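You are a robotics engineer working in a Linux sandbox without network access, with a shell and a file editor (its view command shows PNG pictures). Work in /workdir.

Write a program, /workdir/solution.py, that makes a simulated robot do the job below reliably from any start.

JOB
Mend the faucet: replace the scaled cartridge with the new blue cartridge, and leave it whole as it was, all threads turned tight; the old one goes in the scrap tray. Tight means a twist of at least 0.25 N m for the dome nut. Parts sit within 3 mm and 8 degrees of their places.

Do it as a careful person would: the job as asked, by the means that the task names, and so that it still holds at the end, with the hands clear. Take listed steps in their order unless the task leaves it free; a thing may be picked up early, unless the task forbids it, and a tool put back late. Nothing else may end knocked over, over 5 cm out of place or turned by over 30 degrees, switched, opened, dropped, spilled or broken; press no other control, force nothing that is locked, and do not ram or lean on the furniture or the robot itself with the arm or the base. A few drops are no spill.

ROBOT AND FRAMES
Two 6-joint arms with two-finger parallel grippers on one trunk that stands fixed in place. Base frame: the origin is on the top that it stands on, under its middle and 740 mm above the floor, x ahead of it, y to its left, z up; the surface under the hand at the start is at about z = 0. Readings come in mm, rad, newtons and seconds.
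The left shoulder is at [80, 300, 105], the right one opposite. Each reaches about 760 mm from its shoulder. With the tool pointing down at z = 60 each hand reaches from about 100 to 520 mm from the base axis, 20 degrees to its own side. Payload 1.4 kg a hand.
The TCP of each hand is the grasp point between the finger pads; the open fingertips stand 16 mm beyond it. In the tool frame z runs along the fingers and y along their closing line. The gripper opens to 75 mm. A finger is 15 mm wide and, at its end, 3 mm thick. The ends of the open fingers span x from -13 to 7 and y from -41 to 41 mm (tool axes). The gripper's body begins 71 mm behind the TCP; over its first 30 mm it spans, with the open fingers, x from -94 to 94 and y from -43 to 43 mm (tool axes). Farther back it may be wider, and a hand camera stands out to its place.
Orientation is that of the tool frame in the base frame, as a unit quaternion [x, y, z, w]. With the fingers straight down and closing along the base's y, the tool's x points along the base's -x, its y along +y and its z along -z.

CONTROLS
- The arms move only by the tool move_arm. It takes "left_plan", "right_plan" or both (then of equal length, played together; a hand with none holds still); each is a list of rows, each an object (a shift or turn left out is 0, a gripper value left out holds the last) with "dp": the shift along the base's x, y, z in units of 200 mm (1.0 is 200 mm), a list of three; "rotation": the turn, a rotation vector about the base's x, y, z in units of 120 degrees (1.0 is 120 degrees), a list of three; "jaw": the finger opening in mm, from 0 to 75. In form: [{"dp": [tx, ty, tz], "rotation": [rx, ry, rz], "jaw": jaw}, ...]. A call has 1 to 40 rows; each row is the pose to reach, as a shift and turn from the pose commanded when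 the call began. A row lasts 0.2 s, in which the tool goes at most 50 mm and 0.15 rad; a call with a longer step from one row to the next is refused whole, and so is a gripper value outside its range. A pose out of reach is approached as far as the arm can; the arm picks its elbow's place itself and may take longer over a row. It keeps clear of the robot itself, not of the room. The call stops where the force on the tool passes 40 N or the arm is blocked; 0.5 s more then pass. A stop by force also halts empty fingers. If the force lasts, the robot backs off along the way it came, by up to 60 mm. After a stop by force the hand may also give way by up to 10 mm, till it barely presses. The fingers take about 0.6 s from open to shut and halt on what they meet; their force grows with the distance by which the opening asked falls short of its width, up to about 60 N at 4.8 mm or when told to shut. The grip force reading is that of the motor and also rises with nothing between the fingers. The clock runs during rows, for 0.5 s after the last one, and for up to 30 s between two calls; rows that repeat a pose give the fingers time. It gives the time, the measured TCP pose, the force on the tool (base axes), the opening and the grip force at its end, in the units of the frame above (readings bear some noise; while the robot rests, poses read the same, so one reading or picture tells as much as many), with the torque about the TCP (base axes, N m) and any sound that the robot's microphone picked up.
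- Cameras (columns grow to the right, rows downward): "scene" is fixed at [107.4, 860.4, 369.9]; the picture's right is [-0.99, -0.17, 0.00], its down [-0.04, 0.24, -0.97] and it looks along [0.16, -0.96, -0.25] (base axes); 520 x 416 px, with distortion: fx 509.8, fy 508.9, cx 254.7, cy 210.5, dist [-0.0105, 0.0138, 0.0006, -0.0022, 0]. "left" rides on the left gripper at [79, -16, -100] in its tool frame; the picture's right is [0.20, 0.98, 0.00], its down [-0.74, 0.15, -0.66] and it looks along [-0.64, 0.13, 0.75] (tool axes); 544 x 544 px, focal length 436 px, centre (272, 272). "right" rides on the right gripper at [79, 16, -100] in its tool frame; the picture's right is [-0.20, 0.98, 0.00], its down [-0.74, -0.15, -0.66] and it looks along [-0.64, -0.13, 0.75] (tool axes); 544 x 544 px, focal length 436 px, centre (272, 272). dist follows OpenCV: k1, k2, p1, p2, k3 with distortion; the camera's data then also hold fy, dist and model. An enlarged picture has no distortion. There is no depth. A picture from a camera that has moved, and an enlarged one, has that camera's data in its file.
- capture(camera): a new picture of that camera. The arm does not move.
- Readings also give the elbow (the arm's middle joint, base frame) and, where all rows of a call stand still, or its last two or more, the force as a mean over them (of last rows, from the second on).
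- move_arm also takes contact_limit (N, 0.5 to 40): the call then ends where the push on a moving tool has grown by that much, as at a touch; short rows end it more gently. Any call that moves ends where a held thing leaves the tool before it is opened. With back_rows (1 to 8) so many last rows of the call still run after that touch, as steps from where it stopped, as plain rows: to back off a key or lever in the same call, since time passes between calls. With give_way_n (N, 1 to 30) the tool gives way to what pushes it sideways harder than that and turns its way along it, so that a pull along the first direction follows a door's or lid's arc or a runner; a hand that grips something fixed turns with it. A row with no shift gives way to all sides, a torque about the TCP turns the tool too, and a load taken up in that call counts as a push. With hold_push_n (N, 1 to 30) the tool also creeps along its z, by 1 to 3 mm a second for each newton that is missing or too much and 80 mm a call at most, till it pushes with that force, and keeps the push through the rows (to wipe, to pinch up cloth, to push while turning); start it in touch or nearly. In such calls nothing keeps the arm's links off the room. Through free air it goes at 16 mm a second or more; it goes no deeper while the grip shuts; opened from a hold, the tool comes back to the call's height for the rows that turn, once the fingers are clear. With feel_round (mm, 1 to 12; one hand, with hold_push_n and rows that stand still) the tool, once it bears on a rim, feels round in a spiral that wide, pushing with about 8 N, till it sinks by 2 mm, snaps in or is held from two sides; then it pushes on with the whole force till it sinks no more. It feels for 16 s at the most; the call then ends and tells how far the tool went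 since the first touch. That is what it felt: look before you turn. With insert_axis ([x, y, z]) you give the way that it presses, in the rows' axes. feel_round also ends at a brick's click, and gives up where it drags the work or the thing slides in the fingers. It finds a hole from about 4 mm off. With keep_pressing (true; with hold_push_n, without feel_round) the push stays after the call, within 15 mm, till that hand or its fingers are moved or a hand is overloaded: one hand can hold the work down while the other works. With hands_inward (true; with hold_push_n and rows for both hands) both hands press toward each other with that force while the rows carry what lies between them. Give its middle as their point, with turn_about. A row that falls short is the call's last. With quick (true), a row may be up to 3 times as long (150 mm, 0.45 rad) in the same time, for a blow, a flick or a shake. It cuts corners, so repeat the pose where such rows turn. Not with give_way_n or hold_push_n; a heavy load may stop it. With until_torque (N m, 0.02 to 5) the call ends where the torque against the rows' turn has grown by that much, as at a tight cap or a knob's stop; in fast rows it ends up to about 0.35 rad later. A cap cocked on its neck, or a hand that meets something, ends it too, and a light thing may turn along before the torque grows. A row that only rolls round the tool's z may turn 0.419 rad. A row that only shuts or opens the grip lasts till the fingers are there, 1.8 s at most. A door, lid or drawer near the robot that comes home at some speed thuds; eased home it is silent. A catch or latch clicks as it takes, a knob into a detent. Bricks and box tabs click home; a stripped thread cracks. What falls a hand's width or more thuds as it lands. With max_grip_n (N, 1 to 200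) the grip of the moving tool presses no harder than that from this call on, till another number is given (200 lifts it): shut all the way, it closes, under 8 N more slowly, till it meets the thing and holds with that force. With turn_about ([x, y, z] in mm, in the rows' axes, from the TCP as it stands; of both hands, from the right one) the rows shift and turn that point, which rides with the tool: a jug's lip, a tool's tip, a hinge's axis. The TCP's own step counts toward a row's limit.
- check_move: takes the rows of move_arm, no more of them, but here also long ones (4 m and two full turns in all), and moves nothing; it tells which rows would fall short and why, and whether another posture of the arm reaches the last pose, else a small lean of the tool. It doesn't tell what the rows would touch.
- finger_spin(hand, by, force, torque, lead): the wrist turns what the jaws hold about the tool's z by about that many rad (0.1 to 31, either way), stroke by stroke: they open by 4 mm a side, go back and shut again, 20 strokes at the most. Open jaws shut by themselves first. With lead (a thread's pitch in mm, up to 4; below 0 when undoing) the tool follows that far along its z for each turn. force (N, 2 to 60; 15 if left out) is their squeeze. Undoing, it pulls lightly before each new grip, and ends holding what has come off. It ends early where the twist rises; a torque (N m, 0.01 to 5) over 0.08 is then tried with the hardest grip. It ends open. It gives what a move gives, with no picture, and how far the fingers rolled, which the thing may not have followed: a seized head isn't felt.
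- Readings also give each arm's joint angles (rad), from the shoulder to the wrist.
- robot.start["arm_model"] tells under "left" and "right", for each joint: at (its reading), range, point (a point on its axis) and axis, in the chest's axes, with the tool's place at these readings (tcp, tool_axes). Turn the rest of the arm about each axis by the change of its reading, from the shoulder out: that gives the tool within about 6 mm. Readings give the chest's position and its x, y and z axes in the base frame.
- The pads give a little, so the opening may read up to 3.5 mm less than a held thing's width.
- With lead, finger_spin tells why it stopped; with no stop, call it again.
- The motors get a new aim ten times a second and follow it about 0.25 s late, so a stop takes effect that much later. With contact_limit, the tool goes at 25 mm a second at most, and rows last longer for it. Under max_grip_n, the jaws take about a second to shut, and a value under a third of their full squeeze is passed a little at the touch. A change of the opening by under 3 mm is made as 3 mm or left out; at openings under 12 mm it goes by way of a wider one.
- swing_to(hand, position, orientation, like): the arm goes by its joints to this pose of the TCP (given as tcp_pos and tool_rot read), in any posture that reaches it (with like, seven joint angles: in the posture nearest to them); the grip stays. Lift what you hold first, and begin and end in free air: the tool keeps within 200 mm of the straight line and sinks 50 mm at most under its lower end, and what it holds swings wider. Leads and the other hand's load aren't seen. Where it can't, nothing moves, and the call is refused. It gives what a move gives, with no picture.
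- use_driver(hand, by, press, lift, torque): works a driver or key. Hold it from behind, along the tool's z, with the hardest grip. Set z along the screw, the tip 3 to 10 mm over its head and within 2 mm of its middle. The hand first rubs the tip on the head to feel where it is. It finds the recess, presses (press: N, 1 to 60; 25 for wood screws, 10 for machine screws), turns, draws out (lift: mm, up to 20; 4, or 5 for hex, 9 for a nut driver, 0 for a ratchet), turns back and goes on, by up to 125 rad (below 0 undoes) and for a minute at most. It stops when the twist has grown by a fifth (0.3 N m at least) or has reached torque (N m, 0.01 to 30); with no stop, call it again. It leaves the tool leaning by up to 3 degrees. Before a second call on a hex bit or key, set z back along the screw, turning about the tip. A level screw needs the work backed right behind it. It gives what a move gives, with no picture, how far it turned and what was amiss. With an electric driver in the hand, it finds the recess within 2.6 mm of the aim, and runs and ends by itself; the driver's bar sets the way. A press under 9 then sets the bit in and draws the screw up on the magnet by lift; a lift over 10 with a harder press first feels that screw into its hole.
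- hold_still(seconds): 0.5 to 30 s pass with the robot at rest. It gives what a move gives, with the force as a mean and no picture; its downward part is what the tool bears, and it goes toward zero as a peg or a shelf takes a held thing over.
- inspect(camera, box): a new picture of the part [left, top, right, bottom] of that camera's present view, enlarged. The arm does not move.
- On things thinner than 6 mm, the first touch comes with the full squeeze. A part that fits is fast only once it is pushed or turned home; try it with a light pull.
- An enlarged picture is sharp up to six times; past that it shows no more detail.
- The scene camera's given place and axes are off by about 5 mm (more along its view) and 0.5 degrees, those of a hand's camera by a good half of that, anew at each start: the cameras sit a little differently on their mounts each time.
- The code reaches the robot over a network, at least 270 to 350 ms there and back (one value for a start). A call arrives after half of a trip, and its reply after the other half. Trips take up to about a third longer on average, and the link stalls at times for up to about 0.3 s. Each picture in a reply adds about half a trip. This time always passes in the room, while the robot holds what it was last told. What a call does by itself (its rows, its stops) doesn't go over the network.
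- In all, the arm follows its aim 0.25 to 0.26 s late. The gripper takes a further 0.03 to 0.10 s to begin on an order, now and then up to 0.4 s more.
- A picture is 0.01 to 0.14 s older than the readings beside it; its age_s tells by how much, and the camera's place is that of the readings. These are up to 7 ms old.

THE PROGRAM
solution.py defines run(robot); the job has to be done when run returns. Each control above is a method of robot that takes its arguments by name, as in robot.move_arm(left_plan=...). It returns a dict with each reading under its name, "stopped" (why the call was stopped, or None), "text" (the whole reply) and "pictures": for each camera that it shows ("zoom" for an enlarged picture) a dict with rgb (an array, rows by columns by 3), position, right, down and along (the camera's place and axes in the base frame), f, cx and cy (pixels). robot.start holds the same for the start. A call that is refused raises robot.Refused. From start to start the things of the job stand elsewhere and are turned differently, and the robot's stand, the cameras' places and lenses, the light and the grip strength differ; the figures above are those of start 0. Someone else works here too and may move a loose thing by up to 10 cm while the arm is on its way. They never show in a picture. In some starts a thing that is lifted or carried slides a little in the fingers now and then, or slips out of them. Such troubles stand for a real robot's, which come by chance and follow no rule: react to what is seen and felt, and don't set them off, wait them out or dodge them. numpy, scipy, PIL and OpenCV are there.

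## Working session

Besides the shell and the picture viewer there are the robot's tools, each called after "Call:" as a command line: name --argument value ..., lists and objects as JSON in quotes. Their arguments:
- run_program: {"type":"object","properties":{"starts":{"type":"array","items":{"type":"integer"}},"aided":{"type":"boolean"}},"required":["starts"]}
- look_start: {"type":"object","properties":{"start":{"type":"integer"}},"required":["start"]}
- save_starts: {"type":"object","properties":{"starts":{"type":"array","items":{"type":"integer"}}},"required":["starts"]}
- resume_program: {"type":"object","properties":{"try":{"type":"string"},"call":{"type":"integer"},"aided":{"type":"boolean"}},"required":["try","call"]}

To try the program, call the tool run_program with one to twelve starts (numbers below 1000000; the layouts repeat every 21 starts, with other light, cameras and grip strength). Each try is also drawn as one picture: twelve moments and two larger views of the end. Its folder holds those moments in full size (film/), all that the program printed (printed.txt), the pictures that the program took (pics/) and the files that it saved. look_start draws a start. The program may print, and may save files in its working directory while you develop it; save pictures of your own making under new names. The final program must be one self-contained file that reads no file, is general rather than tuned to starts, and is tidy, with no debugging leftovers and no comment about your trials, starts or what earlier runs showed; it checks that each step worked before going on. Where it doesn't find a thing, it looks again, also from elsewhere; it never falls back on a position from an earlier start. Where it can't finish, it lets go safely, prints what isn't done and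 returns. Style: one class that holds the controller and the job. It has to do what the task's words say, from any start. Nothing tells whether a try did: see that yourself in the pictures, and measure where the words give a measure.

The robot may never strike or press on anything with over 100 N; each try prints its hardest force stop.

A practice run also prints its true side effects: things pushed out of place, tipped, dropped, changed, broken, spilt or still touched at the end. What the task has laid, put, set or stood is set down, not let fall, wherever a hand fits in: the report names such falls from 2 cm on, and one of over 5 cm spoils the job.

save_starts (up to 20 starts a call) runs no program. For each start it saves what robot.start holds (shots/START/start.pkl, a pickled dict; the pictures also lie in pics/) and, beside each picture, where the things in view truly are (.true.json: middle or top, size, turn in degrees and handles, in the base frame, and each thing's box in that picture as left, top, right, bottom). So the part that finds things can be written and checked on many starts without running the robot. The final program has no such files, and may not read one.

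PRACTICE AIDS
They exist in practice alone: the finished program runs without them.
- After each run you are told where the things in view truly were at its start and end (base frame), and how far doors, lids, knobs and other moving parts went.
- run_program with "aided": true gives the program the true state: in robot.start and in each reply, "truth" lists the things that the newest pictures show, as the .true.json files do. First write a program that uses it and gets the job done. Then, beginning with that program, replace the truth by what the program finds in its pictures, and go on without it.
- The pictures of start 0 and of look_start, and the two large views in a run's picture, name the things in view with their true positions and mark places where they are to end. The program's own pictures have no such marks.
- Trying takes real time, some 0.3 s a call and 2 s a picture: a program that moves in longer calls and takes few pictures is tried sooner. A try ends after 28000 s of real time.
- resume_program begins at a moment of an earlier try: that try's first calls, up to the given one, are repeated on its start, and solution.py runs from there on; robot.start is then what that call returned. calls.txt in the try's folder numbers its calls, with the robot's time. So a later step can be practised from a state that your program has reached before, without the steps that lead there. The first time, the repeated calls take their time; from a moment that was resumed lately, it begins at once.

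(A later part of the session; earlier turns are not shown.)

```bash
cd /workdir && sed -n 420,740p src/d_job.py
```

```text
        Returns the seat as the part has found it.
        """
        part, facing = arm.load, spin('z', heading(self.tool(arm)[:3, 0]))
        for count, (x, y) in enumerate(PECKS):
            if count % 7 == 0:
                self.hover(arm, up(mouth + 7) @ seat)
            over = pose(apply(facing, (x, y, mouth + 3.5))) @ seat
            self.come_down(arm, over @ inv(part.held))
            self.settle(arm, over @ inv(part.held), 0.7, part.held[:3, 3])
            self.carry(arm, up(-3.5 - depth) @ over, step=2.5, free=False)
            if self.carried(arm)[2, 3] < seat[2, 3] + mouth - 0.55 * depth:
                return pose(np.r_[self.carried(arm)[:2, 3], seat[2, 3]], seat[:3, :3])
            self.carry(arm, over, step=4, free=False)
        raise Setback(f'the {part.name} does not go into its place')

    def comes_up(self, arm, T):
        """Try what the fingers hold at T with a light pull, and come back if it stays."""
        self.line(arm, up(9) @ T, step=3, free=False)
        if self.tool(arm)[2, 3] > T[2, 3] + 4.5:
            return True
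        self.line(arm, T, step=3, free=False)
        return False

    def is_home(self, part):
        """Look whether a part that was just fitted sits as low as it should, and faces the right way."""
        arm = self.arm
        for choice in range(-1, 3):
            view = self.look(arm) if choice < 0 else self.look_at(arm, apply(self.faucet, (-10, 0, 115)), 220, choice)
            if view is None or not self.sight(view):
                continue
            seat = self.faucet @ up(part.seat)
            found = max((fit(view, part.shape, up(rise) @ seat, [0.7, 0.7, 4, 0.01, 0.01, 0.15], self.scene(part),
                             REACHES[1:]) for rise in (0, 4, 8)), key=lambda f: f.count * f.share)
            T = turned_to_key(view, found.pose) if part is self.new else found.pose
            if found.count > 30 and found.share > 0.4 and T is not None:
                return T[2, 3] < part.seat + 3 and (part is self.nut or abs(heading((inv(seat) @ T)[:3, 0])) < 10)
        return False

    def let_sit(self, part):
        """Let go of a part in its seat, and make sure that it is home."""
        part.seated = True
        self.release(self.arm)
        self.withdraw(self.arm, 55)
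        if not self.is_home(part):
            part.seated, part.lost = False, True
            raise Setback(f'the {part.name} does not sit right')

    # ------------------------------------------------------------ the nut's thread

    def nut_pose(self, rise, roll):
        """The nut so high over its seat, turned so that the wrist that holds it has about this roll."""
        return (pose(self.faucet[:3, 3] + (0, 0, self.nut.seat + rise))
                @ spin('z', self.bearing(self.arm, self.faucet) + roll))

    def roll(self):
        return wrap(heading((self.tool(self.arm) @ inv(NUT_GRIP))[:3, 0]) - self.bearing(self.arm, self.faucet))

    def stroke(self, rise, start, end, step=7, **options):
        """Turn the tool round the faucet's axis from one roll to another."""
        grip = NUT_GRIP if self.arm.load is None else inv(self.nut.held)
        rolls = np.linspace(start, end, int(abs(end - start) / step) + 2)[1:]
        return self.follow(self.arm, [self.nut_pose(rise, roll) @ grip for roll in rolls], free=False, **options)

    def reach_round_nut(self, rise):
        """Lower the open fingers round the nut, and sight the faucet from both ends of a stroke."""
        arm = self.arm
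        self.enlist(arm)
        self.move(arm, self.nut_pose(rise + 68, 0) @ NUT_GRIP, jaw=NUT_HOLD.opening)
        self.line(arm, self.nut_pose(rise + 28, 0) @ NUT_GRIP)
        self.sight(self.look(arm))
        self.line(arm, self.nut_pose(rise + 3, 0) @ NUT_GRIP, step=6)
        for start, end in ((0, STROKE), (STROKE, -STROKE)):
            self.stroke(rise + 3, start, end, step=12)
            self.sight(self.look(arm))

    def check_nut(self):
        away = np.linalg.norm((self.tool(self.arm) @ inv(NUT_GRIP) - self.faucet)[:2, 3])
        if away > 9 or not self.holds(self.arm, NUT_HOLD):
            raise Setback('the fingers have no proper hold of the dome nut')

    def grip_nut(self, rise, roll):
        self.settle(self.arm, self.nut_pose(rise, roll) @ NUT_GRIP, 3)
        self.grip(self.arm, 0)
        self.check_nut()

    def unscrew(self):
        """Undo the nut stroke by stroke till it follows a light pull, and lift it off."""
        arm, nut = self.arm, self.nut
        self.reach_round_nut(nut.undone)
        for _ in range(12):
            self.grip_nut(nut.undone, -STROKE)
            self.stroke(nut.undone + 1, -STROKE, STROKE, until_torque=2 if nut.undone < 3 else 0.6)
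            nut.undone = min(nut.undone + 0.75, 4.5)
            self.check_nut()
            if nut.undone > 3.5 and self.comes_up(arm, self.tool(arm)):
                nut.pose = self.tool(arm) @ inv(NUT_GRIP)
                self.seize(arm, nut, NUT_HOLD)
                above = pose(self.faucet[:3, 3]) @ spin('z', heading(nut.pose[:3, 0]))
                self.carry(arm, up(nut.seat + 32) @ above, step=5)
                return self.carry(arm, up(nut.seat + 72) @ above)
            self.grip(arm, NUT_HOLD.opening)
            self.stroke(nut.undone + 1.5, self.roll(), -STROKE, step=12)
        raise Failure('the dome nut does not come off')

    def hook_on(self, x):
        """Work the held nut over the collar: lower its near side past the edge, draw that in, and level it."""
        arm, seat = self.arm, self.nut_pose(0, STROKE) @ pose((x, 0, 0))
        bearing = self.bearing(arm, seat)
        outward, grip = spin('z', bearing)[:3, 0], inv(self.nut.held)

        def cocked(rise, shift, lean, roll):
            return leaned(pose(outward * shift) @ up(rise) @ seat @ spin('z', roll), bearing, lean) @ grip
        self.come_down(arm, cocked(18, -2.5, 9, -25))
        heights = []
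        for start, end, shove in (((16, -3, 9, -25), (11, -3, 9, -25), -2), ((11, -2, 9, -25), (10, 1, 9, -12), 6),
                                  ((10, 1, 9, -12), (6, 1, 0, 0), 6)):
            self.follow(arm, [cocked(*stage) for stage in np.linspace(start, end, 6)], free=False, push=6,
                        shove=shove * outward)
            heights.append(self.carried(arm)[2, 3])
        self.follow(arm, [cocked(4, 0, 0, 0)] * 2, free=False, push=3)
        x, y, z = (self.carried(arm) - seat)[:3, 3]
        return np.hypot(x, y) < 10 and (z < 7 or z < min(12, heights[0] - self.nut.seat - 3))

    def start_thread(self):
        """Set the held nut on its thread and give it half a turn under a light push."""
        arm, nut = self.arm, self.nut
        self.move(arm, self.nut_pose(72, STROKE) @ inv(nut.held))
        self.hover(arm, self.nut_pose(60, STROKE))
        self.carry(arm, self.nut_pose(32, STROKE), step=6)
        self.hover(arm, self.nut_pose(20, STROKE))
        if not any(self.hook_on(x) for x in (0, 2.5, -2.5)):
            raise Setback('the dome nut does not go over the collar')
        self.stroke(4, STROKE, -STROKE, step=5, push=4, until_torque=0.5)
        nut.seated, nut.undone = True, 3.75
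        self.release(arm)

    def pull_tight(self):
        """Roll the wrist on a little at a time till the twist is enough; tells whether it got so far."""
        arm = self.arm
        for _ in range(12):
            self.send(arm, [arm.aim - np.radians(2.5) * arm.axes[5, 2] * np.eye(6)[5]])
            if abs(self.read(arm, 'ft_torque')[2]) > TIGHT:
                self.steer(arm, [self.joints(arm)], free=False)
                return True
        return False

    def tighten(self):
        """Run the nut down and pull it tight; one that jams early is cocked, and is not forced."""
        arm, nut = self.arm, self.nut
        for _ in range(11):
            self.stroke(nut.undone + 2, self.roll(), STROKE, step=12)
            self.grip_nut(nut.undone + 0.5, STROKE)
            nut.undone = max(nut.undone - 0.75, 0)
            stopped = self.stroke(nut.undone, STROKE, -STROKE, step=5, push=3, until_torque=0.45)
            if stopped and (nut.undone > 1.6 or self.pull_tight()):
                return nut.undone < 1.6
            self.check_nut()
            self.grip(arm, NUT_HOLD.opening)
        return False

    # ------------------------------------------------------------ the steps of the job

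    def clear_faucet(self, part):
        """Take a part that has dropped back onto the faucet off it again."""
        if self.on_faucet(part.pose):
            self.locate(part)
        if self.on_faucet(part.pose):
            self.relay(part, lambda P: True, self.arm)

    def remove_lever(self):
        arm, lever = self.arm, self.lever
        if lever.seated:
            place = self.place_for(arm, lever, lever.grips[0][:1])
            self.take_from_seat(arm, lever, lever.grips[0][0], 34)
            self.set_down(arm, place)
        self.clear_faucet(lever)

    def remove_nut(self):
        if self.nut.seated:
            place = self.place_for(self.arm, self.nut, [NUT_HOLD])
            self.unscrew()
            self.set_down(self.arm, place)
        self.clear_faucet(self.nut)

    def tray_place(self, arm, grip, rest=0, leans=(0, 12)):
        """A pose for the old cartridge in the tray, or None; a standing one's foot swings outward to reach farther."""
        middle = pose(self.tray.pose[:3, 3] * (1, 1, 0) + (0, 0, 4)) @ spin('z', self.bearing(arm, self.tray.pose))
        places = (middle @ pose((-lean / 2, 0, 0.3 * lean)) @ spin('y', -lean) @ spin('z', yaw) @ self.old.rests[rest]
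                  for lean in (leans[:1] if rest else leans) for yaw in TURNS)
        return next((P for P in places if self.workable(arm, self.old, P, grip, 35)), None)

    def in_tray(self):
        x, y, z = apply(inv(self.tray.pose) @ self.old.pose, (0, 0, 25))
        return abs(x) < 55 and abs(y) < 40 and z < 40

    def scrap_old(self):
        old, arms = self.old, (self.arm, self.helper)

        def serves(arm, grip):
            return self.tray_place(arm, grip, self.rest_of(old, old.pose)) is not None
        self.locate(self.tray)
        if old.seated:
            arm, grip = self.fitting_hold(old, old.pose, arms, serves) or (self.arm, old.grips[0][0])
            self.take_from_seat(arm, old, grip, 40)
        else:
            self.locate(old)
            if self.in_tray():
                return
            arm = self.fetch(old, serves, arms)
        for _ in range(4):
            grip, seen = old.grip._replace(pose=inv(old.held)), self.tray.pose
            place = self.tray_place(arm, grip, self.rest_of(old, old.pose), (0, 12, 22))
            if place is None:
                break
            self.move(arm, up(55) @ place @ grip.pose @ up(-35))
            if self.still_there(self.tray, arm):
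                self.set_down(arm, pose((self.tray.pose - seen)[:3, 3] * (1, 1, 0)) @ place)
                old.lost = True
                self.locate(old)
                if self.in_tray():
                    return
                break
            self.locate(self.tray)
        raise Setback('the old cartridge did not get into the scrap tray')

    def insert_new(self):
        arm, new = self.arm, self.new
        seat = self.faucet @ up(new.seat)
        self.fetch(new, lambda _, grip: self.workable(arm, new, seat, grip, 42), [arm])
        self.move(arm, up(60) @ seat @ inv(new.held))
        self.hover(arm, up(58) @ seat)
        seat = self.enter(arm, seat, 29, 10)
        for yaw in (0, 4, -4, 8, -8, 0):
            self.carry(arm, seat @ spin('z', yaw), step=3, free=False, push=6)
            if self.carried(arm)[2, 3] < new.seat + 1.5:
                break
        self.carry(arm, seat, free=False, push=14)
        self.let_sit(new)

    def refit_nut(self):
        arm, nut = self.arm, self.nut
        if nut.seated:
            self.reach_round_nut(nut.undone)
        else:
            self.fetch(nut, lambda _, grip: True, [arm])
            self.start_thread()
        tight = self.tighten()
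        self.grip(arm, NUT_HOLD.opening)
        self.withdraw(arm, 30)
        self.withdraw(arm, 45)
        if not (tight and self.is_home(nut)):
            self.remove_nut()
            raise Setback('the dome nut did not run down its thread')

    def refit_lever(self):
        arm, lever = self.arm, self.lever
        seat = self.faucet @ up(lever.seat)
        self.fetch(lever, lambda _, grip: self.workable(arm, lever, seat, grip, 32), [arm])
        self.move(arm, up(50) @ seat @ inv(lever.held))
        self.hover(arm, up(48) @ seat)
        seat = self.enter(arm, seat, 19, 10)
        for push in (8, 18, 25, 32, 40):
            self.carry(arm, seat, step=3, free=False, push=push)
            if 'snap' in self.heard:
                return self.let_sit(lever)
        raise Setback('the lever does not click on')

    def free_hands(self):
        """Set down what is held, and raise the open hands."""
        for arm in self.arms:
            part = arm.load
            if part is not None:
                if self.on_faucet(self.carried(arm)):
                    self.line(arm, up(150 - min(self.carried(arm)[2, 3], 130)) @ self.tool(arm), step=5)
                grips = part.grip._replace(pose=inv(part.held)), part.grip
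                self.set_down(arm, self.place_for(arm, part, grips, self.rest_of(part, part.pose)))
            elif self.tool(arm)[2, 3] < 200:
                self.grip(arm, 70)
                with suppress(Setback):
                    self.withdraw(arm, 70)

    def recover(self):
        """After a slip or a miss: free the hands, and look for what has dropped."""
        self.free_hands()
        for part in self.parts:
            if part.lost and not (part is self.old and self.in_tray()):
                self.locate(part)

    def persist(self, step):
        """Do a step; after a slip or a miss, put things in order and try it again."""
        trouble = None
        for _ in range(14):
            try:
                if trouble is not None:
                    self.recover()
                return step()
            except Setback as error:
                trouble = error
        raise Failure(trouble)

    def stand_back(self):
        self.free_hands()
        for arm in self.arms:
            self.park(arm)

    def work(self):
        steps = [(self.survey, 'find the things'), (self.remove_lever, 'pull the lever off'),
                 (self.remove_nut, 'unscrew the dome nut'), (self.scrap_old, 'put the old cartridge in the scrap tray'),
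                 (self.insert_new, 'put the new cartridge in'), (self.refit_nut, 'screw the dome nut on tight'),
                 (self.refit_lever, 'press the lever on'), (self.scrap_old, 'check the scrap tray')]
        try:
            while steps:
                self.persist(steps[0][0])
                del steps[0]
            print('The faucet is mended.')
        except Failure as reason:
            print(f'Stopped, because {reason}. Not done: ' + '; '.join(words for _, words in steps) + '.')
        for _ in range(3):
            with suppress(Failure):
                return self.stand_back()
        print('The hands could not be cleared away.')
```

```bash
cd /workdir && cat src/b_vis.py | sed -n 1,240p; cat dev/r10.py dev/snap.py dev/ed.py dev/xs.sh
```

```text
# ---------------------------------------------------------------- pictures

MOUNT = {'left': twist(np.array([78.8, -16.3, -100.1, -0.5991, -0.4883, 1.304])),
         'right': twist(np.array([78.8, 16.3, -100.1, -0.5152, -0.6332, 1.6901]))}
FINGER = np.array([[6.7, 25.4, -55.0], [6.3, 7.6, -11.5], [6.2, 2.7, 16.4], [4.5, 0.6, 17.2],
                   [-6.7, -0.4, 14.4], [-50.0, 2.2, -34.3]])
REACHES = (12, 8, 5, 3, 2.5, 2.5)
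SWAY = np.array([-16, -8, 0, 8, 16])
FINGER_EDGES = [(0.45, 0.92, 8), (0.15, 0.85, 7), (0.4, 0.6, 2), (0.35, 0.65, 3), (0.15, 0.9, 10)]


def make_view(picture):
    logs = np.log(picture['rgb'].astype(np.float32) + 4)
    tone = logs[..., 2] - logs[..., 0]
    table = tone[(tone > 0.2) & (tone < 0.75)]
    tone += 1.5 * np.minimum(logs[..., 1] - logs[..., 0] + 0.45, 0)
    return SimpleNamespace(rgb=picture['rgb'], f=picture['f'], centre=np.array([picture['cx'], picture['cy']]) - 0.5,
                           tone=cv2.GaussianBlur(tone - (np.median(table) if table.size else 0.4), (0, 0), 0.7),
                           backdrop=np.zeros_like(tone))


def project(view, X):
    return view.f * X[..., :2] / np.maximum(X[..., 2:], 1e-3) + view.centre


def rays(view, u):
    return np.c_[(u - view.centre) / view.f, np.ones(len(u))]


def on_plane(view, u, z):
    """Where the rays through these pixels meet the level z."""
    d = rays(view, np.atleast_2d(u)) @ view.camera[:3, :3].T
    return view.camera[:3, 3] + d * (z - view.camera[2, 3]) / np.minimum(d[:, 2:], -1e-3)


def lookup(view, image, u):
    """The image's values at these pixels, and which of them show the room rather than the hand."""
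    inside = (u > 3).all(-1) & (u < np.array(image.shape[1::-1]) - 4).all(-1)
    i = np.where(inside[..., None], u, 0).round().astype(int)
    return image[i[..., 1], i[..., 0]], inside & view.free[i[..., 1], i[..., 0]]


def past_fingers(view, mount, jaw):
    """Mask of the pixels that the gripper does not cover."""
    tip = np.vstack([FINGER[1:], [6.5, 0, -12]])
    root = np.vstack([FINGER[:2], [6.5, 0, -12], [-80, 2, -68], [7, 1, -72], [7, 27, -72]])
    hulls = [X * (1, side, 1) + (0, side * jaw / 2, 0) for side in (-1, 1) for X in (tip, root)]
    hulls.append([(x, y, z) for x in (-80, 9) for y in (-70, 70) for z in (-66, -100)])
    mask = np.zeros(view.tone.shape, np.uint8)
    for X in hulls:
        cv2.fillConvexPoly(mask, cv2.convexHull(project(view, apply(inv(mount), X)).round().astype(np.int32)), 1)
    return cv2.dilate(mask, np.ones((11, 11), np.uint8)) == 0


def render(view, scene, u):
    """Depth and tone at these pixels of a scene: a list of poses in the camera's frame with their solids."""
    d = rays(view, u)
    depth, tone = np.full(len(d), np.inf), lookup(view, view.backdrop, u)[0]
    for T, solids in scene:
        z, t = cast(solids, inv(T)[:3, 3], d @ T[:3, :3], view.camera[2, :3] @ T[:3, :3])
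        tone, depth = np.where(z < depth, t, tone), np.minimum(z, depth)
    return depth, tone


def across(view, T, X, ways):
    """Pixels of edge points and the unit normals of the edges there."""
    u = project(view, apply(T, X))
    t = project(view, apply(T, X + 0.1 * ways)) - u
    return u, t[:, ::-1] * (1, -1) / (np.linalg.norm(t, axis=1)[:, None] + 1e-9)


def visible_edges(view, solids, T, others):
    """Model points that should show as a step in tone, with the step's direction and size."""
    spacing = 2.5 if len(solids) >= len(BODY) else 1.5
    X, ways, rounded = outline(solids, inv(T)[:3, 3], view.camera[2, :3] @ T[:3, :3], spacing)
    u, normal = across(view, T, X, ways)
    z = apply(T, X)[:, 2]
    keep = (z > 20) & lookup(view, view.tone, u)[1]
    u, normal, z, rounded = u[keep], normal[keep], z[keep], rounded[keep]
    probes = np.vstack([u + k * normal for k in (-3, -0.7, 0, 0.7, 3)])
    depth, tone = (x.reshape(5, -1) for x in render(view, [(T, solids)] + others, probes))
    step = tone[3] - tone[1]
    keep = (depth[2] > z - 0.3) & (np.abs(step) > 0.2) & ((tone[4] - tone[0]) * step > 0.5 * step ** 2)
    return rounded[keep], normal[keep], step[keep]


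def find_steps(image, u, normal, step, reach):
    """The nearest clear step of the right sign along each normal, and whether there is one."""
    s = np.arange(-reach - 1.5, reach + 1.6, 0.5)
    P = (u[:, None, None] + s[:, None, None] * normal[:, None, None]
         + np.array([-1.2, 0, 1.2])[:, None] * (normal[:, ::-1] * (1, -1))[:, None, None])
    profile = map_coordinates(image, [P[..., 1], P[..., 0]], order=1, mode='nearest').mean(2)
    slope = (profile[:, 4:] - profile[:, :-4]) / step[:, None]
    mid, s = slope[:, 1:-1], s[3:-3]
    score = np.where((mid >= slope[:, :-2]) & (mid >= slope[:, 2:]), np.minimum(mid, 0.45), 0)
    i, k = np.arange(len(u)), (score * (1 - 0.5 * (s / reach) ** 2)).argmax(1)
    a, b, c = slope[i, k], slope[i, k + 1], slope[i, k + 2]
    offset = s[k] + np.clip(0.25 * (a - c) / np.minimum(a - 2 * b + c, -1e-9), -0.5, 0.5)
    return u + offset[:, None] * normal, score[i, k] > 0.16


def align(view, image, edges, T, spread, reaches, prior=None, about=np.eye(4)):
    """Refine the pose T of a model in the camera's frame so that its edges meet those of the image.

    edges(T) lists the model's edges; spread is how far the pose may lie from the prior, along and round
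    the axes of the frame about, which is given in the model.
    """
    prior = T if prior is None else prior
    R, p = about[:3, :3].T, about[:3, 3]
    A = np.block([[R, R @ np.cross(np.eye(3), p).T], [0 * R, R]]) / np.asarray(spread, float)[:, None]
    stiffness = A.T @ A
    for reach in reaches:
        X, normal, step = edges(T)
        if len(X) < 8:
            return SimpleNamespace(pose=T, count=0, share=0.0)
        seen, found = find_steps(image, project(view, apply(T, X)), normal, step, reach)
        for i in range(4):
            Y = apply(T, X)
            miss = ((seen - project(view, Y)) * normal).sum(1)
            G = np.c_[normal, -(normal * Y[:, :2]).sum(1) / Y[:, 2]] * (view.f / Y[:, 2:]) @ T[:3, :3]
            J = np.c_[G, np.cross(X, G)]
            weight = found / (1 + (miss / max(0.7, reach / 2 ** i)) ** 2) ** 2 / 1.5 ** 2
            H = J.T @ (weight[:, None] * J)
            T = T @ twist(np.linalg.solve(H + stiffness, J.T @ (weight * miss) - stiffness @ untwist(inv(prior) @ T)))
    good = found & (np.abs(miss) < 1.2)
    return SimpleNamespace(pose=T, information=H, count=int(good.sum()), share=good.mean(), points=X, good=good)


def fit(view, solids, T, spread, others=(), reaches=REACHES, about=np.eye(4)):
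    """Fit a thing near the pose T in the room; others are things that may hide it or stand behind it."""
    seen = inv(view.camera)
    others = [(seen @ P, S) for P, S in others]
    result = align(view, view.tone, lambda P: visible_edges(view, solids, P, others), seen @ T, spread, reaches,
                   about=about)
    result.pose = view.camera @ result.pose
    return result


def window(view, solids, T, count):
    """A grid of pixels over a thing at T and a little beyond it, and the area that each stands for."""
    u = project(view, apply(inv(view.camera) @ T, corners([s._replace(half=s.half * (1.2, 1.2, 1)) for s in solids])))
    low, high = np.clip([u.min(0), u.max(0)], -300, 850)
    return np.stack(np.meshgrid(*np.linspace(low, high, count).T), -1).reshape(-1, 2), np.prod(high - low) / count ** 2


def depict(view, things, u):
    """As render, for things whose poses are given in the room."""
    seen = inv(view.camera)
    return render(view, [(seen @ T, solids) for T, solids in things], u)


def compare(view, solids, T, others=()):
    """Set a thing at T against the picture.

    Gives their disagreement from 0 to 1, how many pixels the thing explains, and the share of it that is in view.
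    """
    u, area = window(view, solids, T, 36)
    tone, free = lookup(view, view.tone, u)
    (depth, own), (behind, other) = depict(view, [(T, solids)], u), depict(view, others, u)
    present, absent = (free * np.minimum(((np.maximum(tone, RED) - model) / 0.7) ** 2, 1)
                       for model in (np.where(depth < behind, own, other), other))
    return SimpleNamespace(mismatch=(present.sum() + 1) / (free.sum() + 1), gain=area * (absent - present).sum(),
                           in_view=(free & (depth < behind)).sum() / (np.isfinite(depth).sum() + 1))


def blobs(view, mask, bridge=1):
    """Pixel lists of the mask's patches, largest first; patches nearer than bridge count as one."""
    mask = (mask & view.free).astype(np.uint8)
    labels = cv2.connectedComponents(cv2.dilate(mask, np.ones((bridge, bridge))))[1] * mask
    areas = np.bincount(labels.ravel())[1:]
    return [np.argwhere(labels == i + 1)[:, ::-1] for i in np.argsort(-areas)[:40] if areas[i] > 3]


def true_size(view, patch, z):
    """Middle of a patch of pixels that lies at the level z, and its area across the line of sight."""
    middle = on_plane(view, patch.mean(0), z)[0]
    return middle, len(patch) * (apply(inv(view.camera), middle)[2] / view.f) ** 2


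def guess_by_dots(view, z):
    """Possible poses of a level lever whose foot is at the level z, from its red and its blue dot."""
    turns = np.arange(0, 360, 10)
    ring = 6.2 * np.c_[np.cos(np.radians(turns)), np.sin(np.radians(turns)), 0 * turns]
    for patch in blobs(view, view.tone < -1.0):
        red, area = true_size(view, patch, z + 26.5)
        tone = lookup(view, view.tone, project(view, apply(inv(view.camera), red + ring)))[0]
        if 3 < area < 45 and tone.max() > 0.1:
            for yaw in turns[np.convolve(np.r_[tone[-2:], tone, tone[:2]], np.ones(5), 'valid').argmax()] + SWAY:
                yield pose(red) @ spin('z', yaw + 90) @ pose((4.1, -3.1, -26.5))


def turned_to_key(view, T):
    """The pose T of an upright cartridge, turned so that its key lies on the red mark; None if that is hidden."""
    a = np.radians(np.arange(0, 360, 3))
    ring = np.c_[-15 * np.cos(a), -15 * np.sin(a), 40 + 0 * a]
    red = lookup(view, view.tone, project(view, apply(inv(view.camera) @ T, ring)))[0] < -1.2
    return T @ spin('z', heading(-ring[red].mean(0))) if 2 < red.sum() < 15 else None


def coarse_pixels(view):
    """The middles of the picture's squares of 4 x 4 pixels."""
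    return np.stack(np.meshgrid(*[np.arange(2, n, 4) for n in view.tone.shape[::-1]]), -1)


def find_backdrop(view, others):
    """Note as the view's backdrop the grey or white areas that are wider than any part and not explained."""
    u = coarse_pixels(view)
    tone, free = lookup(view, view.tone, u)
    grey = (tone < -0.17) & (tone > -1) & np.isinf(depict(view, others, u.reshape(-1, 2))[0]).reshape(tone.shape)
    grey = cv2.medianBlur((grey | ~free).astype(np.uint8), 3)
    radius = 32 * view.f / view.camera[2, 3] / 4
    cores = cv2.distanceTransform(grey, cv2.DIST_L2, 5) > radius
    wide = cv2.distanceTransform((~(cores & free)).astype(np.uint8), cv2.DIST_L2, 5) < radius
    view.backdrop = cv2.resize(np.float32(WHITE) * wide, view.tone.shape[::-1])


def guess_by_patch(view, part, poses, others):
    """These poses of a part, shifted onto each patch of its colour that the other things do not explain."""
    def coloured(tone):
        return (tone > part.tones[0]) & (tone < part.tones[1])
    u = coarse_pixels(view)
    known = coloured(depict(view, others, u.reshape(-1, 2))[1]).reshape(u.shape[:2]).astype(np.uint8)
    known = cv2.resize(cv2.dilate(known, np.ones((5, 5))), view.tone.shape[::-1])
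    mask = cv2.morphologyEx(coloured(view.tone).astype(np.uint8), cv2.MORPH_OPEN, np.ones((3, 3)))
    mask[known > 0] = 0
    patches = [(patch, *true_size(view, patch, 20)) for patch in blobs(view, mask > 0, 15)]
    for patch, middle, _ in [p for p in patches if part.areas[0] < p[2] < part.areas[1]][:4]:
        for T in poses:
            T = pose(middle * (1, 1, 0)) @ T
            for _ in range(3):
                u = window(view, part.shape, T, 28)[0]
                masked, free = lookup(view, known, u)
                u = u[free & (masked == 0)]
                depth, tone = depict(view, [(T, part.shape)], u)
                u = u[coloured(tone) & (depth < depict(view, others[-1:], u)[0])]
                T = pose(middle - on_plane(view, u.mean(0), 20)[0]) @ T if len(u) else T
            yield T


"""r10.py RUN part n n n : spot a lost part in logged views"""
from off import *
NAMES = {'lever': 'lever handle', 'nut': 'dome nut', 'old': 'scaled cartridge', 'new': 'blue cartridge', 'tray': 'scrap tray'}
j, L = load(sys.argv[1]); p = getattr(j, sys.argv[2]); ims = []
import off; FITS = []; _fit = fit
def fit(*a, **k):
    FITS.append(_fit(*a, **k)); return FITS[-1]
off.fit = fit
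for n in map(int, sys.argv[3:]):
    v = view_of(j, L, n); j.arm = v.arm; p.lost = True; FITS.clear(); r = j.spot(p, v)
    fs = sorted(FITS, key=lambda f: -f.match.gain * f.share); t = v.rec['truth'][NAMES[sys.argv[2]]]
    print(n, r, [(f.count, round(float(f.share), 2), j.rest_of(p, f.pose), round(float(f.match.mismatch), 2), int(f.match.gain)) for f in fs[:3]], p.pose[:3, 3] if r else '', 'true', t['centre'], t['tilt'])
    v.rgb = np.where((v.backdrop < -.2)[..., None], v.rgb * [1, .6, 1], v.rgb).astype(np.uint8)
    ims.append(cv2.resize(draw(v, fs[:1], k=1), (400, 400)))
cv2.imwrite('/tmp/p.png', np.hstack(ims[:3]))
from off import *
import zlib
def snap(run, n, name):
    d = glob.glob(f'/workdir/runs/{run}*')[0]; S = pickle.load(open(d + '/snaps.pkl', 'rb'))
    j = job(); fresh = {p.name: p for p in j.parts}
    vars(j).update(pickle.loads(zlib.decompress(S[n, name])))
    for p in j.parts:
        for k, v in vars(fresh[p.name]).items():
            if k not in ('pose', 'held', 'seated', 'undone', 'lost', 'grip'): setattr(p, k, v)
        p.grip = p.grip and Grip(*p.grip)
    j.reply = dict(j.robot.start)
    for a in j.arms: j.reply[a.hand + '_joint angles'] = np.insert(a.aim, 2, 0)
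    return j
G='/workdir/src/a_geo.py'; V='/workdir/src/b_vis.py'; C='/workdir/src/c_core.py'; D='/workdir/src/d_job.py'; Z='/workdir/src/z_dbg.py'
def sub(f, a, b):
    s=open(f).read(); assert s.count(a) == 1, (f, a, s.count(a)); open(f,'w').write(s.replace(a,b))
def span(f, a, b, new):
    s=open(f).read(); i=s.index(a); k=len(s) if b is None else s.index(b, i + 1); open(f,'w').write(s[:i]+new+s[k:])
#!/bin/sh
# xs.sh RUN : setbacks of each start, briefly
for d in /workdir/runs/$1_*; do echo "--- ${d##*_} $(grep -c . $d/calls.txt) $(head -c 150 $d/printed.txt | head -1)"; grep "^X\|^   !\|Error" $d/dbg.txt | grep -v "heard: pop\|heard: snap\|torque grew\|held thing left" | sed -E 's/ +/ /g; s/\[\([0-9]+\.[0-9].*//; s/Setback//; s/ out of the fingers//' | cut -c1-${2:-130}; done
```

```bash
cd /workdir && cat src/c_core.py
```

```text
# ---------------------------------------------------------------- the robot

JOINTS = [0, 1, 3, 4, 5, 6]
DRAG = np.array([7, 13, 16, 14, 15, 15]) / 1000        # rad that friction keeps a joint behind its aim
GIVE = np.array([12, 12, 12, 30, 50, 50]) / 1e6        # rad that a joint yields to 1 N mm
# Expected size of what a calibration finds: joint offsets, the base's and the camera's pose, backlash.
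DOUBT = np.r_[0.03, 0.04, 0.04, 0.08, 0.04, 0.04, 30, 30, 12, 0.012, 0.012, 0.01, [0.7] * 3, [0.004] * 3, [0.002] * 6]
# Balls (x, y, z, radius) that cover one shut finger, and the rest of the hand.
FINGER_BALLS = np.array([[0, 2, 11, 5], [-3, 4, -2, 8], [-20, 3, -5, 5], [-35, 3, -20, 5], [-50, 3, -36, 6],
                         [-64, 4, -52, 9], [0, 10, -25, 10], [0, 15, -50, 14], [-40, 10, -55, 20]], float)
HAND_BALLS = np.array([[x, y, -85, 24] for x in (-70, -40, -5) for y in (-55, 0, 55)] + [[-85, y, -82, 20] for y in (-25, 25)]
                      + [[35, 0, -110, 14], [79, 0, -105, 26], [-44, 0, -130, 42], [-44, 0, -175, 45]], float)
GUARD = 14                                             # what the robot keeps between a hand and its own body
BLOCK = 180                                            # height allowed for what may stand on unseen table
NUT_GRIP = pointing((0, 0, 22)) @ pose((2, 0, 0))
NUT_HOLD = grip_across(NUT_GRIP, 48.5)
STROKE = 92                                            # degrees that the wrist rolls to each side of its middle
TIGHT = 0.75                                           # N m on the nut, the wrist's own friction included
# Where to try a part that misses its seat: along the camera's line of sight, where it judges worst, and across it.
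PECKS = sorted(((1.7 * (i + k % 2 / 2), 1.5 * k) for i in range(-3, 4) for k in range(-2, 3)),
               key=lambda p: np.hypot(p[0], 1.6 * p[1]))[:21]
TURNS = sorted(range(-150, 181, 30), key=abs)
CELL = 10
GRID = np.stack(np.meshgrid(np.arange(-200, 800, CELL), np.arange(-700, 700, CELL), [0], indexing='ij'), -1)[:, :, 0]


class Failure(Exception):
    """The job cannot go on."""


class Setback(Failure):
    """A slip or a miss, after which the step can be tried again."""


class FaucetRepair:
    """The arms' controller and the job."""

    def __init__(self, robot):
        self.robot, self.reply = robot, robot.start
        self.arms = [self.make_arm(hand) for hand in ('left', 'right')]
        self.arm, self.helper = self.arms
        self.faucet, self.anchored, self.heard = None, False, ''
        self.bad_places = []
        self.paper = np.zeros(GRID.shape[:2], bool)
        self.clear = np.zeros(GRID.shape[:2], bool)
        self.heap = np.zeros(GRID.shape[:2])
        self.to_block = np.full(GRID.shape[:2], 1000.0)
        self.make_parts()

    # ------------------------------------------------------------ kinematics

    def make_arm(self, hand):
        start = self.robot.start
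        model, chest = start['arm_model'][hand], np.array(start['chest position'])
        axes = np.array(model['axis'])[JOINTS]
        zero = np.array(model['at'])[JOINTS]
        return SimpleNamespace(
            hand=hand, side=1 if hand == 'left' else -1, zero=zero, aim=zero.copy(),
            limits=np.array(model['range'])[JOINTS] + (0.04, -0.04),
            points=np.array(model['point'])[JOINTS] + chest, axes=axes / np.linalg.norm(axes, axis=1)[:, None],
            home=pose(model['tcp'] + chest, Rotation.from_matrix(np.array(model['tool_axes']).T).as_matrix()),
            mount=fit_mount(start['pictures'][hand], hand, start[hand + '_grip_width']),
            errors=np.zeros(len(DOUBT)), sights=[], sag=np.zeros(6), way=np.zeros(6), adrift=False, load=None)

    def read(self, arm, name):
        return np.array(self.reply[f'{arm.hand}_{name}'])

    def joints(self, arm):
        return self.read(arm, 'joint angles')[JOINTS]

    def chain(self, arm, q):
        """The tool's pose as the robot reckons it, its Jacobian, and the joints' places."""
        R, shift, points, axes = np.eye(3), np.zeros(3), np.empty((6, 3)), np.empty((6, 3))
        for i in range(6):
            points[i], axes[i] = R @ arm.points[i] + shift, R @ arm.axes[i]
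            R = R @ cv2.Rodrigues(arm.axes[i] * (q[i] - arm.zero[i]))[0]
            shift = points[i] - R @ arm.points[i]
        T = pose(shift, R) @ arm.home
        return T, np.vstack([np.cross(axes, T[:3, 3] - points).T, axes.T]), points

    def stand(self, arm, errors):
        return pose(arm.points[0]) @ twist(errors[6:12]) @ pose(-arm.points[0])

    def true_pose(self, arm, q, way=0, errors=None):
        errors = arm.errors if errors is None else errors
        return self.stand(arm, errors) @ self.chain(arm, q + errors[:6] + errors[18:] * way)[0]

    def tool(self, arm):
        return self.true_pose(arm, self.joints(arm), arm.way)

    def eye(self, arm, errors=None):
        """The camera's pose in the tool's frame."""
        return twist((arm.errors if errors is None else errors)[12:18]) @ arm.mount

    def foot(self, arm):
        return (arm.points[0] + arm.errors[6:9]) * (1, 1, 0)

    def bearing(self, arm, T):
        return heading(T[:3, 3] - self.foot(arm))

    def solve(self, arm, T, q):
        scale = np.array([1, 1, 1, 200, 200, 200])
        for _ in range(25):
            now, J, _ = self.chain(arm, q)
            miss, J = gap(T, now) * scale, J * scale[:, None]
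            if np.abs(miss).max() < 0.02:
                return q
            step = np.linalg.solve(J.T @ J + 4 * np.eye(6), J.T @ miss)
            q = q + step / max(1, 2 * np.abs(step).max())
        return None

    def reach(self, arm, T, margin=0.03):
        """Joint readings at which the tool truly is at T, or None where it cannot get."""
        bearing = self.bearing(arm, T @ pose((-44, 0, -186)))
        roll = wrap(heading(leaned(T, heading(T[:3, 2]), tilt(T) - 180)[:3, 1]) - 90 - bearing)
        if abs(roll) > 135:
            return None
        q = np.array([np.radians(bearing) * arm.axes[0, 2], 0.2, 1.5, 1.2, 1.57, np.radians(roll) * arm.axes[5, 2]])
        q = self.solve(arm, inv(self.stand(arm, arm.errors)) @ T, q)
        if q is None:
            return None
        q = q - arm.errors[:6]
        return q if min((q - arm.limits[:, 0]).min(), (arm.limits[:, 1] - q).min()) >= margin else None

    def reach_leaning(self, arm, T, most=45, margin=0.03):
        """As reach, with the tool leaned outward as far as the wrist's limit demands."""
        for angle in np.arange(0, most + 1, 3):
            q = self.reach(arm, leaned(T, self.bearing(arm, T), angle), margin)
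            if q is not None:
                return q
        return None

    # ------------------------------------------------------------ keeping clear

    def scene(self, *without):
        """Poses and shapes of the things that are known and not in a hand."""
        loads = [arm.load for arm in self.arms]
        things = [(p.pose, p.shape) for p in self.parts
                  if p.pose is not None and not any(p is x for x in (*without, *loads))]
        return things if self.faucet is None else [(self.faucet, BODY)] + things

    def fixtures(self):
        return POLE + [(pose(arm.points[0] * (1, 1, 0)), ARM_FOOT) for arm in self.arms]

    def skeleton(self, arm, q):
        """Points along an arm: its foot and upper arm, then its forearm and wrist; and the tool's pose."""
        T, _, joints = self.chain(arm, q + arm.errors[:6])
        stand = self.stand(arm, arm.errors)
        _, shoulder, elbow, wrist, hand, _ = apply(stand, joints)
        upper = np.vstack([np.linspace(self.foot(arm), shoulder, 3), np.linspace(shoulder, elbow, 9)])
        return upper, np.vstack([np.linspace(elbow, wrist, 5), hand]), stand @ T

    def clearance(self, arm, q, jaw=None, contact=None):
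        """How near the arm and its load come to the robot, the table and what stands on it.

        In planning for contact with a part, neither that part nor the load nor the other arm counts,
        and the fingers may come down to the table.
        """
        upper, fore, T = self.skeleton(arm, q)
        finger = FINGER_BALLS + (0, (self.read(arm, 'grip_width') if jaw is None else jaw) / 2, 0, 0)
        balls = [finger, finger * (1, -1, 1, 1), HAND_BALLS]
        if arm.load is not None and contact is None:
            balls.append(np.c_[apply(arm.load.held, arm.load.balls[:, :3]), arm.load.balls[:, 3]])
        balls = np.vstack(balls)
        radii, X = np.r_[balls[:, 3], [42] * len(fore)], np.vstack([apply(T, balls[:, :3]), fore])
        other = self.arms[arm is self.arms[0]]
        *links, hand = self.skeleton(other, self.joints(other))
        links = np.vstack([*links, apply(hand, HAND_BALLS[:, :3])])[:None if contact is None else 3]
        body = min((cdist(X, links).min(1) - radii).min(), (cdist(X[:len(balls)], upper).min(1) - balls[:, 3]).min())
        fingers = np.arange(len(X)) < 2 * len(finger)
        guarded = POLE + [(pose(self.foot(arm)), ARM_PLATE)]
        room = np.min([distance(S, apply(inv(P), X)) for P, S in self.scene(contact)]
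                      + [distance(S, apply(inv(P), X)) - GUARD * ~fingers for P, S in guarded], axis=0)
        cells = (X[:, :2] - GRID[0, 0, :2]).T / CELL
        heap, to_block = (map_coordinates(m, cells, order=1, mode='nearest') for m in (self.heap, self.to_block))
        room = np.minimum(room, np.hypot(to_block, np.maximum(X[:, 2] - BLOCK, 0)))
        height = X[:, 2] + (contact is not None) * np.where(fingers, 7, 2)
        room = np.minimum(room, np.where(heap > 0, 0.6 * (X[:, 2] - heap), height))
        return min((room - radii).min(), 3 * (body - 47))

    def aloft(self, arm, q, height, pull_in=0):
        T = self.true_pose(arm, q)
        inward = spin('z', self.bearing(arm, T))[:3, 0] * pull_in
        return self.reach_leaning(arm, pose(-inward) @ up(max(0, height - T[2, 3])) @ T, margin=0)

    def route(self, arm, goal):
        """Joint waypoints to the goal that keep clear, as low and direct as may be."""
        start = self.joints(arm)
        wanted, best = min(25, self.clearance(arm, start) - 1, self.clearance(arm, goal) - 1), None
        for height, pull_in in ((0, 0), (130, 0), (190, 0), (225, 0), (260, 0), (260, 80), (310, 0)):
            via = [self.aloft(arm, q, height, pull_in) if height else None for q in (start, goal)]
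            stops = [q for q in via if q is not None] + [goal]
            room = min(self.clearance(arm, q) for a, b in zip([start] + stops, stops)
                       for q in np.linspace(a, b, int(np.abs(b - a).max() / 0.07) + 2))
            if best is None or room > best[0] + 1:
                best = room, stops
            if room >= wanted:
                break
        if best[0] < min(wanted, 3) - 3:
            raise Setback('there is no free way for the arm')
        return best[1]

    # ------------------------------------------------------------ moving

    def call(self, control, **arguments):
        try:
            reply = getattr(self.robot, control)(**arguments)
        except self.robot.Refused as refusal:
            raise Setback(f'the robot refused to move: {refusal}') from refusal
        if 'left_tcp_pos' in reply:
            self.reply = reply
        return reply

    def send(self, arm, aims, jaw=None, **options):
        """Play joint aims as rows short enough for the robot; tells why it stopped, if it did."""
        before, fine, last = self.joints(arm), [], arm.aim
        for aim in np.clip(aims, *arm.limits.T):
            step = self.chain(arm, (last + aim) / 2)[1] @ (aim - last)
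            count = int(max(np.linalg.norm(step[:3]) / 36, np.linalg.norm(step[3:]) / 0.125)) + 1
            fine += list(np.linspace(last, aim, count + 1)[1:])
            last = aim
        self.heard = ''
        for i in range(0, len(fine), 40):
            origin = self.chain(arm, arm.aim)[0]
            steps = [gap(self.chain(arm, q)[0], origin) for q in fine[i:i + 40]]
            rows = [dict(dp=list(g[:3] / 200), rotation=list(np.degrees(g[3:]) / 120)) for g in steps]
            if jaw is not None:
                rows[0]['jaw'] = float(jaw)
            reply = self.call('move_arm', **{arm.hand + '_plan': rows}, **options)
            self.heard += ' '.join(line for line in reply['text'].splitlines() if line.startswith('heard'))
            stopped = reply['stopped'] or 'out of reach' in reply['text'] and 'out of reach'
            arm.aim = self.joints(arm) if stopped else fine[i:i + 40][-1]
            if stopped:
                arm.adrift = True
                break
        stopped = stopped or 'leant on' in reply['text'] and 'it leans on something'
        moved = self.joints(arm) - before
        arm.way = np.where(np.abs(moved) > 0.004, np.sign(moved), arm.way)
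        if arm.load is not None and not self.holds(arm, arm.load.grip):
            part, arm.load = arm.load, None
            part.pose, part.lost = self.tool(arm) @ part.held, True
            raise Setback(f'the {part.name} slipped out of the fingers')
        return stopped

    def holds(self, arm, grip):
        return -4 < self.read(arm, 'grip_width') - grip.width < 5 and self.read(arm, 'grasp_force') > 5

    def lead(self, arm, q, way, force):
        """The aim at which joints that come this way rest at q while the tool exerts this force."""
        weight = (0, 0, 0 if arm.load is None else arm.load.weight)
        return q + arm.sag + DRAG * way + GIVE * (np.add(force, weight) @ self.chain(arm, q)[1][:3])

    def steer(self, arm, path, free=True, push=0, shove=(0, 0, 0), **options):
        """Follow a list of joint readings, allowing for friction; in free air, learn how the arm sags.

        In contact, the tool pushes down with so many N, and shoves sideways with that force.
        """
        steps = np.diff([self.joints(arm), *path], axis=0)
        ways = np.clip(steps * len(path) / 0.01, -1, 1)
        aims = [self.lead(arm, q, way, np.add(shove, (0, 0, -push))) for q, way in zip(path, ways)]
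        stopped = self.send(arm, aims + aims[-1:], **options)
        if not stopped:
            arm.way = np.where(np.abs(ways[-1]) == 1, ways[-1], arm.way)
            if free:
                arm.sag += 0.4 * np.clip(path[-1] - self.joints(arm), -0.015, 0.015) * (np.abs(ways[-1]) == 1)
        return stopped

    def follow(self, arm, poses, **options):
        path = [self.reach_leaning(arm, T, 30, -0.01) for T in poses]
        if any(q is None for q in path):
            raise Setback('a pose is out of reach')
        return self.steer(arm, path, **options)

    def line(self, arm, T, step=10, **options):
        start = self.tool(arm)
        g = gap(T, start)
        count = int(max(np.linalg.norm(g[:3]) / step, np.linalg.norm(g[3:]) / 0.1)) + 1
        return self.follow(arm, [between(start, T, (i + 1) / count) for i in range(count)], **options)

    def travel(self, arm, goal, **options):
        for _ in range(2):
            if arm.adrift:
                with suppress(Setback):
                    self.swing(arm, self.joints(arm))
            stops = self.route(arm, goal)
            path = [q for a, b in zip([self.joints(arm)] + stops, stops)
                    for q in np.linspace(a, b, int(np.abs(b - a).max() / 0.1) + 2)[1:]]
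            stopped = self.steer(arm, path, **options)
            if not stopped:
                return
        raise Setback(f'the arm was stopped on its way: {stopped}')

    def move(self, arm, T, **options):
        goal = self.reach_leaning(arm, T)
        if goal is None:
            raise Setback('a pose is out of reach')
        self.travel(arm, goal, **options)

    def come_down(self, arm, T):
        """Reach T from a little higher up, always the same way, so that friction and backlash act alike."""
        goal = self.reach_leaning(arm, T, 30, -0.01)
        if goal is None:
            raise Setback('a pose is out of reach')
        down = np.linalg.solve(self.chain(arm, goal)[1], [0, 0, -1, 0, 0, 0])
        run_up = 4 * down + 0.012 * np.where(down < 0, -1, 1)
        self.steer(arm, [goal - run_up], free=False)
        stopped = self.steer(arm, [goal - run_up * share for share in (0.6, 0.3, 0)])
        if stopped:
            raise Setback(f'the arm is held up: {stopped}')

    def settle(self, arm, T, tolerance, point=(0, 0, 0)):
        """Come down to T again and again, till friction leaves this point of the tool right over its place."""
        sag = arm.sag.copy()
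        for attempt in range(8):
            miss = apply(T, point) - apply(self.tool(arm), point)
            if np.linalg.norm(miss / (tolerance, tolerance, max(tolerance, 2.5))) < 1 + attempt / 8:
                return
            if attempt == 7 or attempt and miss[2] < -2.5 and self.read(arm, 'force')[2] > 14:
                break
            self.come_down(arm, T)
        if attempt < 7 or np.linalg.norm(miss) > tolerance + 6:
            arm.sag = sag
            raise Setback('the hand does not get to its place')

    def grip(self, arm, jaw):
        self.send(arm, [arm.aim] * 2, jaw=jaw)

    def swing(self, arm, q):
        """Go to these joint readings in free air; after this the commanded pose is known."""
        T = self.chain(arm, q)[0]
        self.call('swing_to', hand=arm.hand, position=T[:3, 3].tolist(), like=np.insert(q, 2, 0).tolist(),
                  orientation=Rotation.from_matrix(T[:3, :3]).as_quat().tolist())
        arm.aim, arm.adrift = q, False

    def wake(self, arm):
        self.swing(arm, self.reach(arm, pointing(self.foot(arm) + (240, 0, 240), 0, 27)))
        self.grip(arm, 0)

    def park(self, arm, bearing=65):
        shoulder = pose(self.foot(arm)) @ spin('z', bearing * arm.side)
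        self.move(arm, shoulder @ pointing((240, 0, 240), 0, 24))

    # ------------------------------------------------------------ looking and calibrating

    def look(self, arm):
        picture = self.call('capture', camera=arm.hand)['pictures'][arm.hand]
        axes = Rotation.from_matrix(np.array([picture[k] for k in ('right', 'down', 'along')]).T).as_matrix()
        view = make_view(picture)
        view.free = past_fingers(view, arm.mount, self.read(arm, 'grip_width'))
        view.arm, view.way = arm, arm.way.copy()
        q = self.solve(arm, pose(picture['position'], axes) @ inv(MOUNT[arm.hand]), self.joints(arm))
        view.q = self.joints(arm) if q is None else q
        return self.update(view)

    def update(self, view):
        view.camera = self.true_pose(view.arm, view.q, view.way) @ self.eye(view.arm)
        return view

    def viewpoints(self, arm, target, span):
        """Postures that show the target from so far away, the steepest and handiest first."""
        ray = apply(self.eye(arm), np.array([0, -0.3, 1]) * span / 1.044)
        now, options = self.joints(arm), []
        lowest = 190 if self.faucet is None else 105 if arm.load is None else 150
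        for lean in (0, 12, 24, 36):
            for yaw in range(-180, 180, 20):
                T = upright = pointing(target, yaw)
                for _ in range(3):
                    T = leaned(upright, self.bearing(arm, T @ pose((-44, 0, -186))), lean) @ pose(-ray)
                if lowest < T[2, 3] < 165 + 5 * lean and np.linalg.norm((T[:3, 3] - self.foot(arm))[:2]) > 130:
                    q = self.reach(arm, T)
                    if q is not None and self.clearance(arm, q) > 25:
                        steepness = ((T @ self.eye(arm))[2, 3] - target[2]) / span
                        effort = lean / 40 + abs(q[5] - now[5]) / 6 + abs(q[0] - now[0]) / 3
                        options.append((effort - 6 * steepness, len(options), q))
        return [q for *_, q in sorted(options)]

    def look_at(self, arm, target, span, choice=0):
        """A view of the target from about that far, or None; another choice gives it from another side."""
        for factor in (1, 0.8, 0.62, 0.48, 1.25):
            options = self.viewpoints(arm, target, span * factor)
            if options:
                self.travel(arm, options[choice * len(options) // 3])
                return self.look(arm)
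        return None

    def faucet_shape(self):
        """The faucet's body with the parts that sit on it, in the faucet's frame."""
        return BODY + [s._replace(centre=s.centre + (0, 0, p.seat)) for p in self.parts if p.seated for s in p.shape]

    def in_hand(self, view):
        load = view.arm.load
        return [] if load is None else [(view.camera @ inv(self.eye(view.arm)) @ load.held, load.shape)]

    def sight(self, view, doubt=3, guess=None):
        """Measure the camera's pose against the faucet, and calibrate the arm by it."""
        found = fit(view, self.faucet_shape(), self.faucet if guess is None else guess,
                    [doubt] * 3 + [doubt / 150] * 3, self.in_hand(view), REACHES if doubt > 3 else REACHES[2:])
        if found.count < (60 if doubt > 3 else 40) or found.share < 0.42:
            return False
        if self.faucet is None:
            self.faucet = levelled(found.pose)
        spread = np.linalg.inv(found.information + 1e-6 * np.eye(6))
        view.arm.sights.append((view.q, view.way, inv(view.camera) @ found.pose, spread))
        self.calibrate(view.arm, view.q)
        self.update(view)
        return True

    def calibrate(self, arm, near):
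        """Fit the arm's errors to its sights, those from postures like this one counting most.

        In its first posture the tool is about where it is read. Until one arm is calibrated, the faucet's
        own place is fitted too.
        """
        weights, slack = [], np.array([40, 40, 0, 0, 0, 0.15]) * (not self.anchored)
        for q, _, _, spread in arm.sights:
            floor = np.array([0.3] * 3 + [0.002] * 3) * (1 + 7 * min(np.abs(q - near).max(), 1))
            weights.append(np.linalg.cholesky(np.linalg.inv(spread + np.diag(floor ** 2))).T)

        def misses(x):
            errors, faucet = x[6:] * DOUBT, self.faucet @ twist(x[:6] * slack)
            eye = self.eye(arm, errors)
            at_home = (self.true_pose(arm, arm.zero, 0, errors) - arm.home)[:3, 3] / 5
            return np.concatenate([x, at_home] + [W @ untwist(inv(self.true_pose(arm, q, way, errors) @ eye @ T) @ faucet)
                                                  for (q, way, T, _), W in zip(arm.sights, weights)])
        x = least_squares(misses, np.r_[np.zeros(6), arm.errors / DOUBT], max_nfev=5).x
        arm.errors, self.faucet = x[6:] * DOUBT, self.faucet @ twist(x[:6] * slack)
        for part in self.parts:
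            if part.seated:
                part.pose = self.faucet @ up(part.seat)

    def sight_afresh(self, view):
        """As sight, for an arm that is not yet calibrated: the faucet is searched for in the picture."""
        guesses = [T @ up(-self.lever.seat) for T in guess_by_dots(view, self.lever.seat) if self.lever.seated]
        if self.faucet is not None:
            guesses += [pose((x, y, 0)) @ self.faucet for x in range(-36, 37, 12) for y in range(-36, 37, 12)]
        shape = self.faucet_shape()
        guesses.sort(key=lambda T: -compare(view, shape, T).gain)
        return any(self.sight(view, 15, T) for T in guesses[:3])

    def enlist(self, arm):
        """Clear the other arm away, and calibrate this one if that has not been done."""
        for other in self.arms:
            if other is not arm and other.side * self.bearing(other, self.tool(other)) < 50:
                self.park(other)
        for attempt, roll in enumerate((1.7, -1.7, -0.7, 0.8) * 2):
            if len(arm.sights) >= 5:
                return
            options = self.viewpoints(arm, apply(self.faucet, (-20, 0, 110)), 270 if attempt % 4 < 2 else 235)
            if options:
                self.travel(arm, min(options, key=lambda q: abs(q[5] - roll)))
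                view = self.look(arm)
                if len(arm.sights) < 2 or not self.sight(view, 8):
                    self.sight_afresh(view)
        if len(arm.sights) < 4:
            raise Failure(f'the {arm.hand} camera does not make out the faucet')
```

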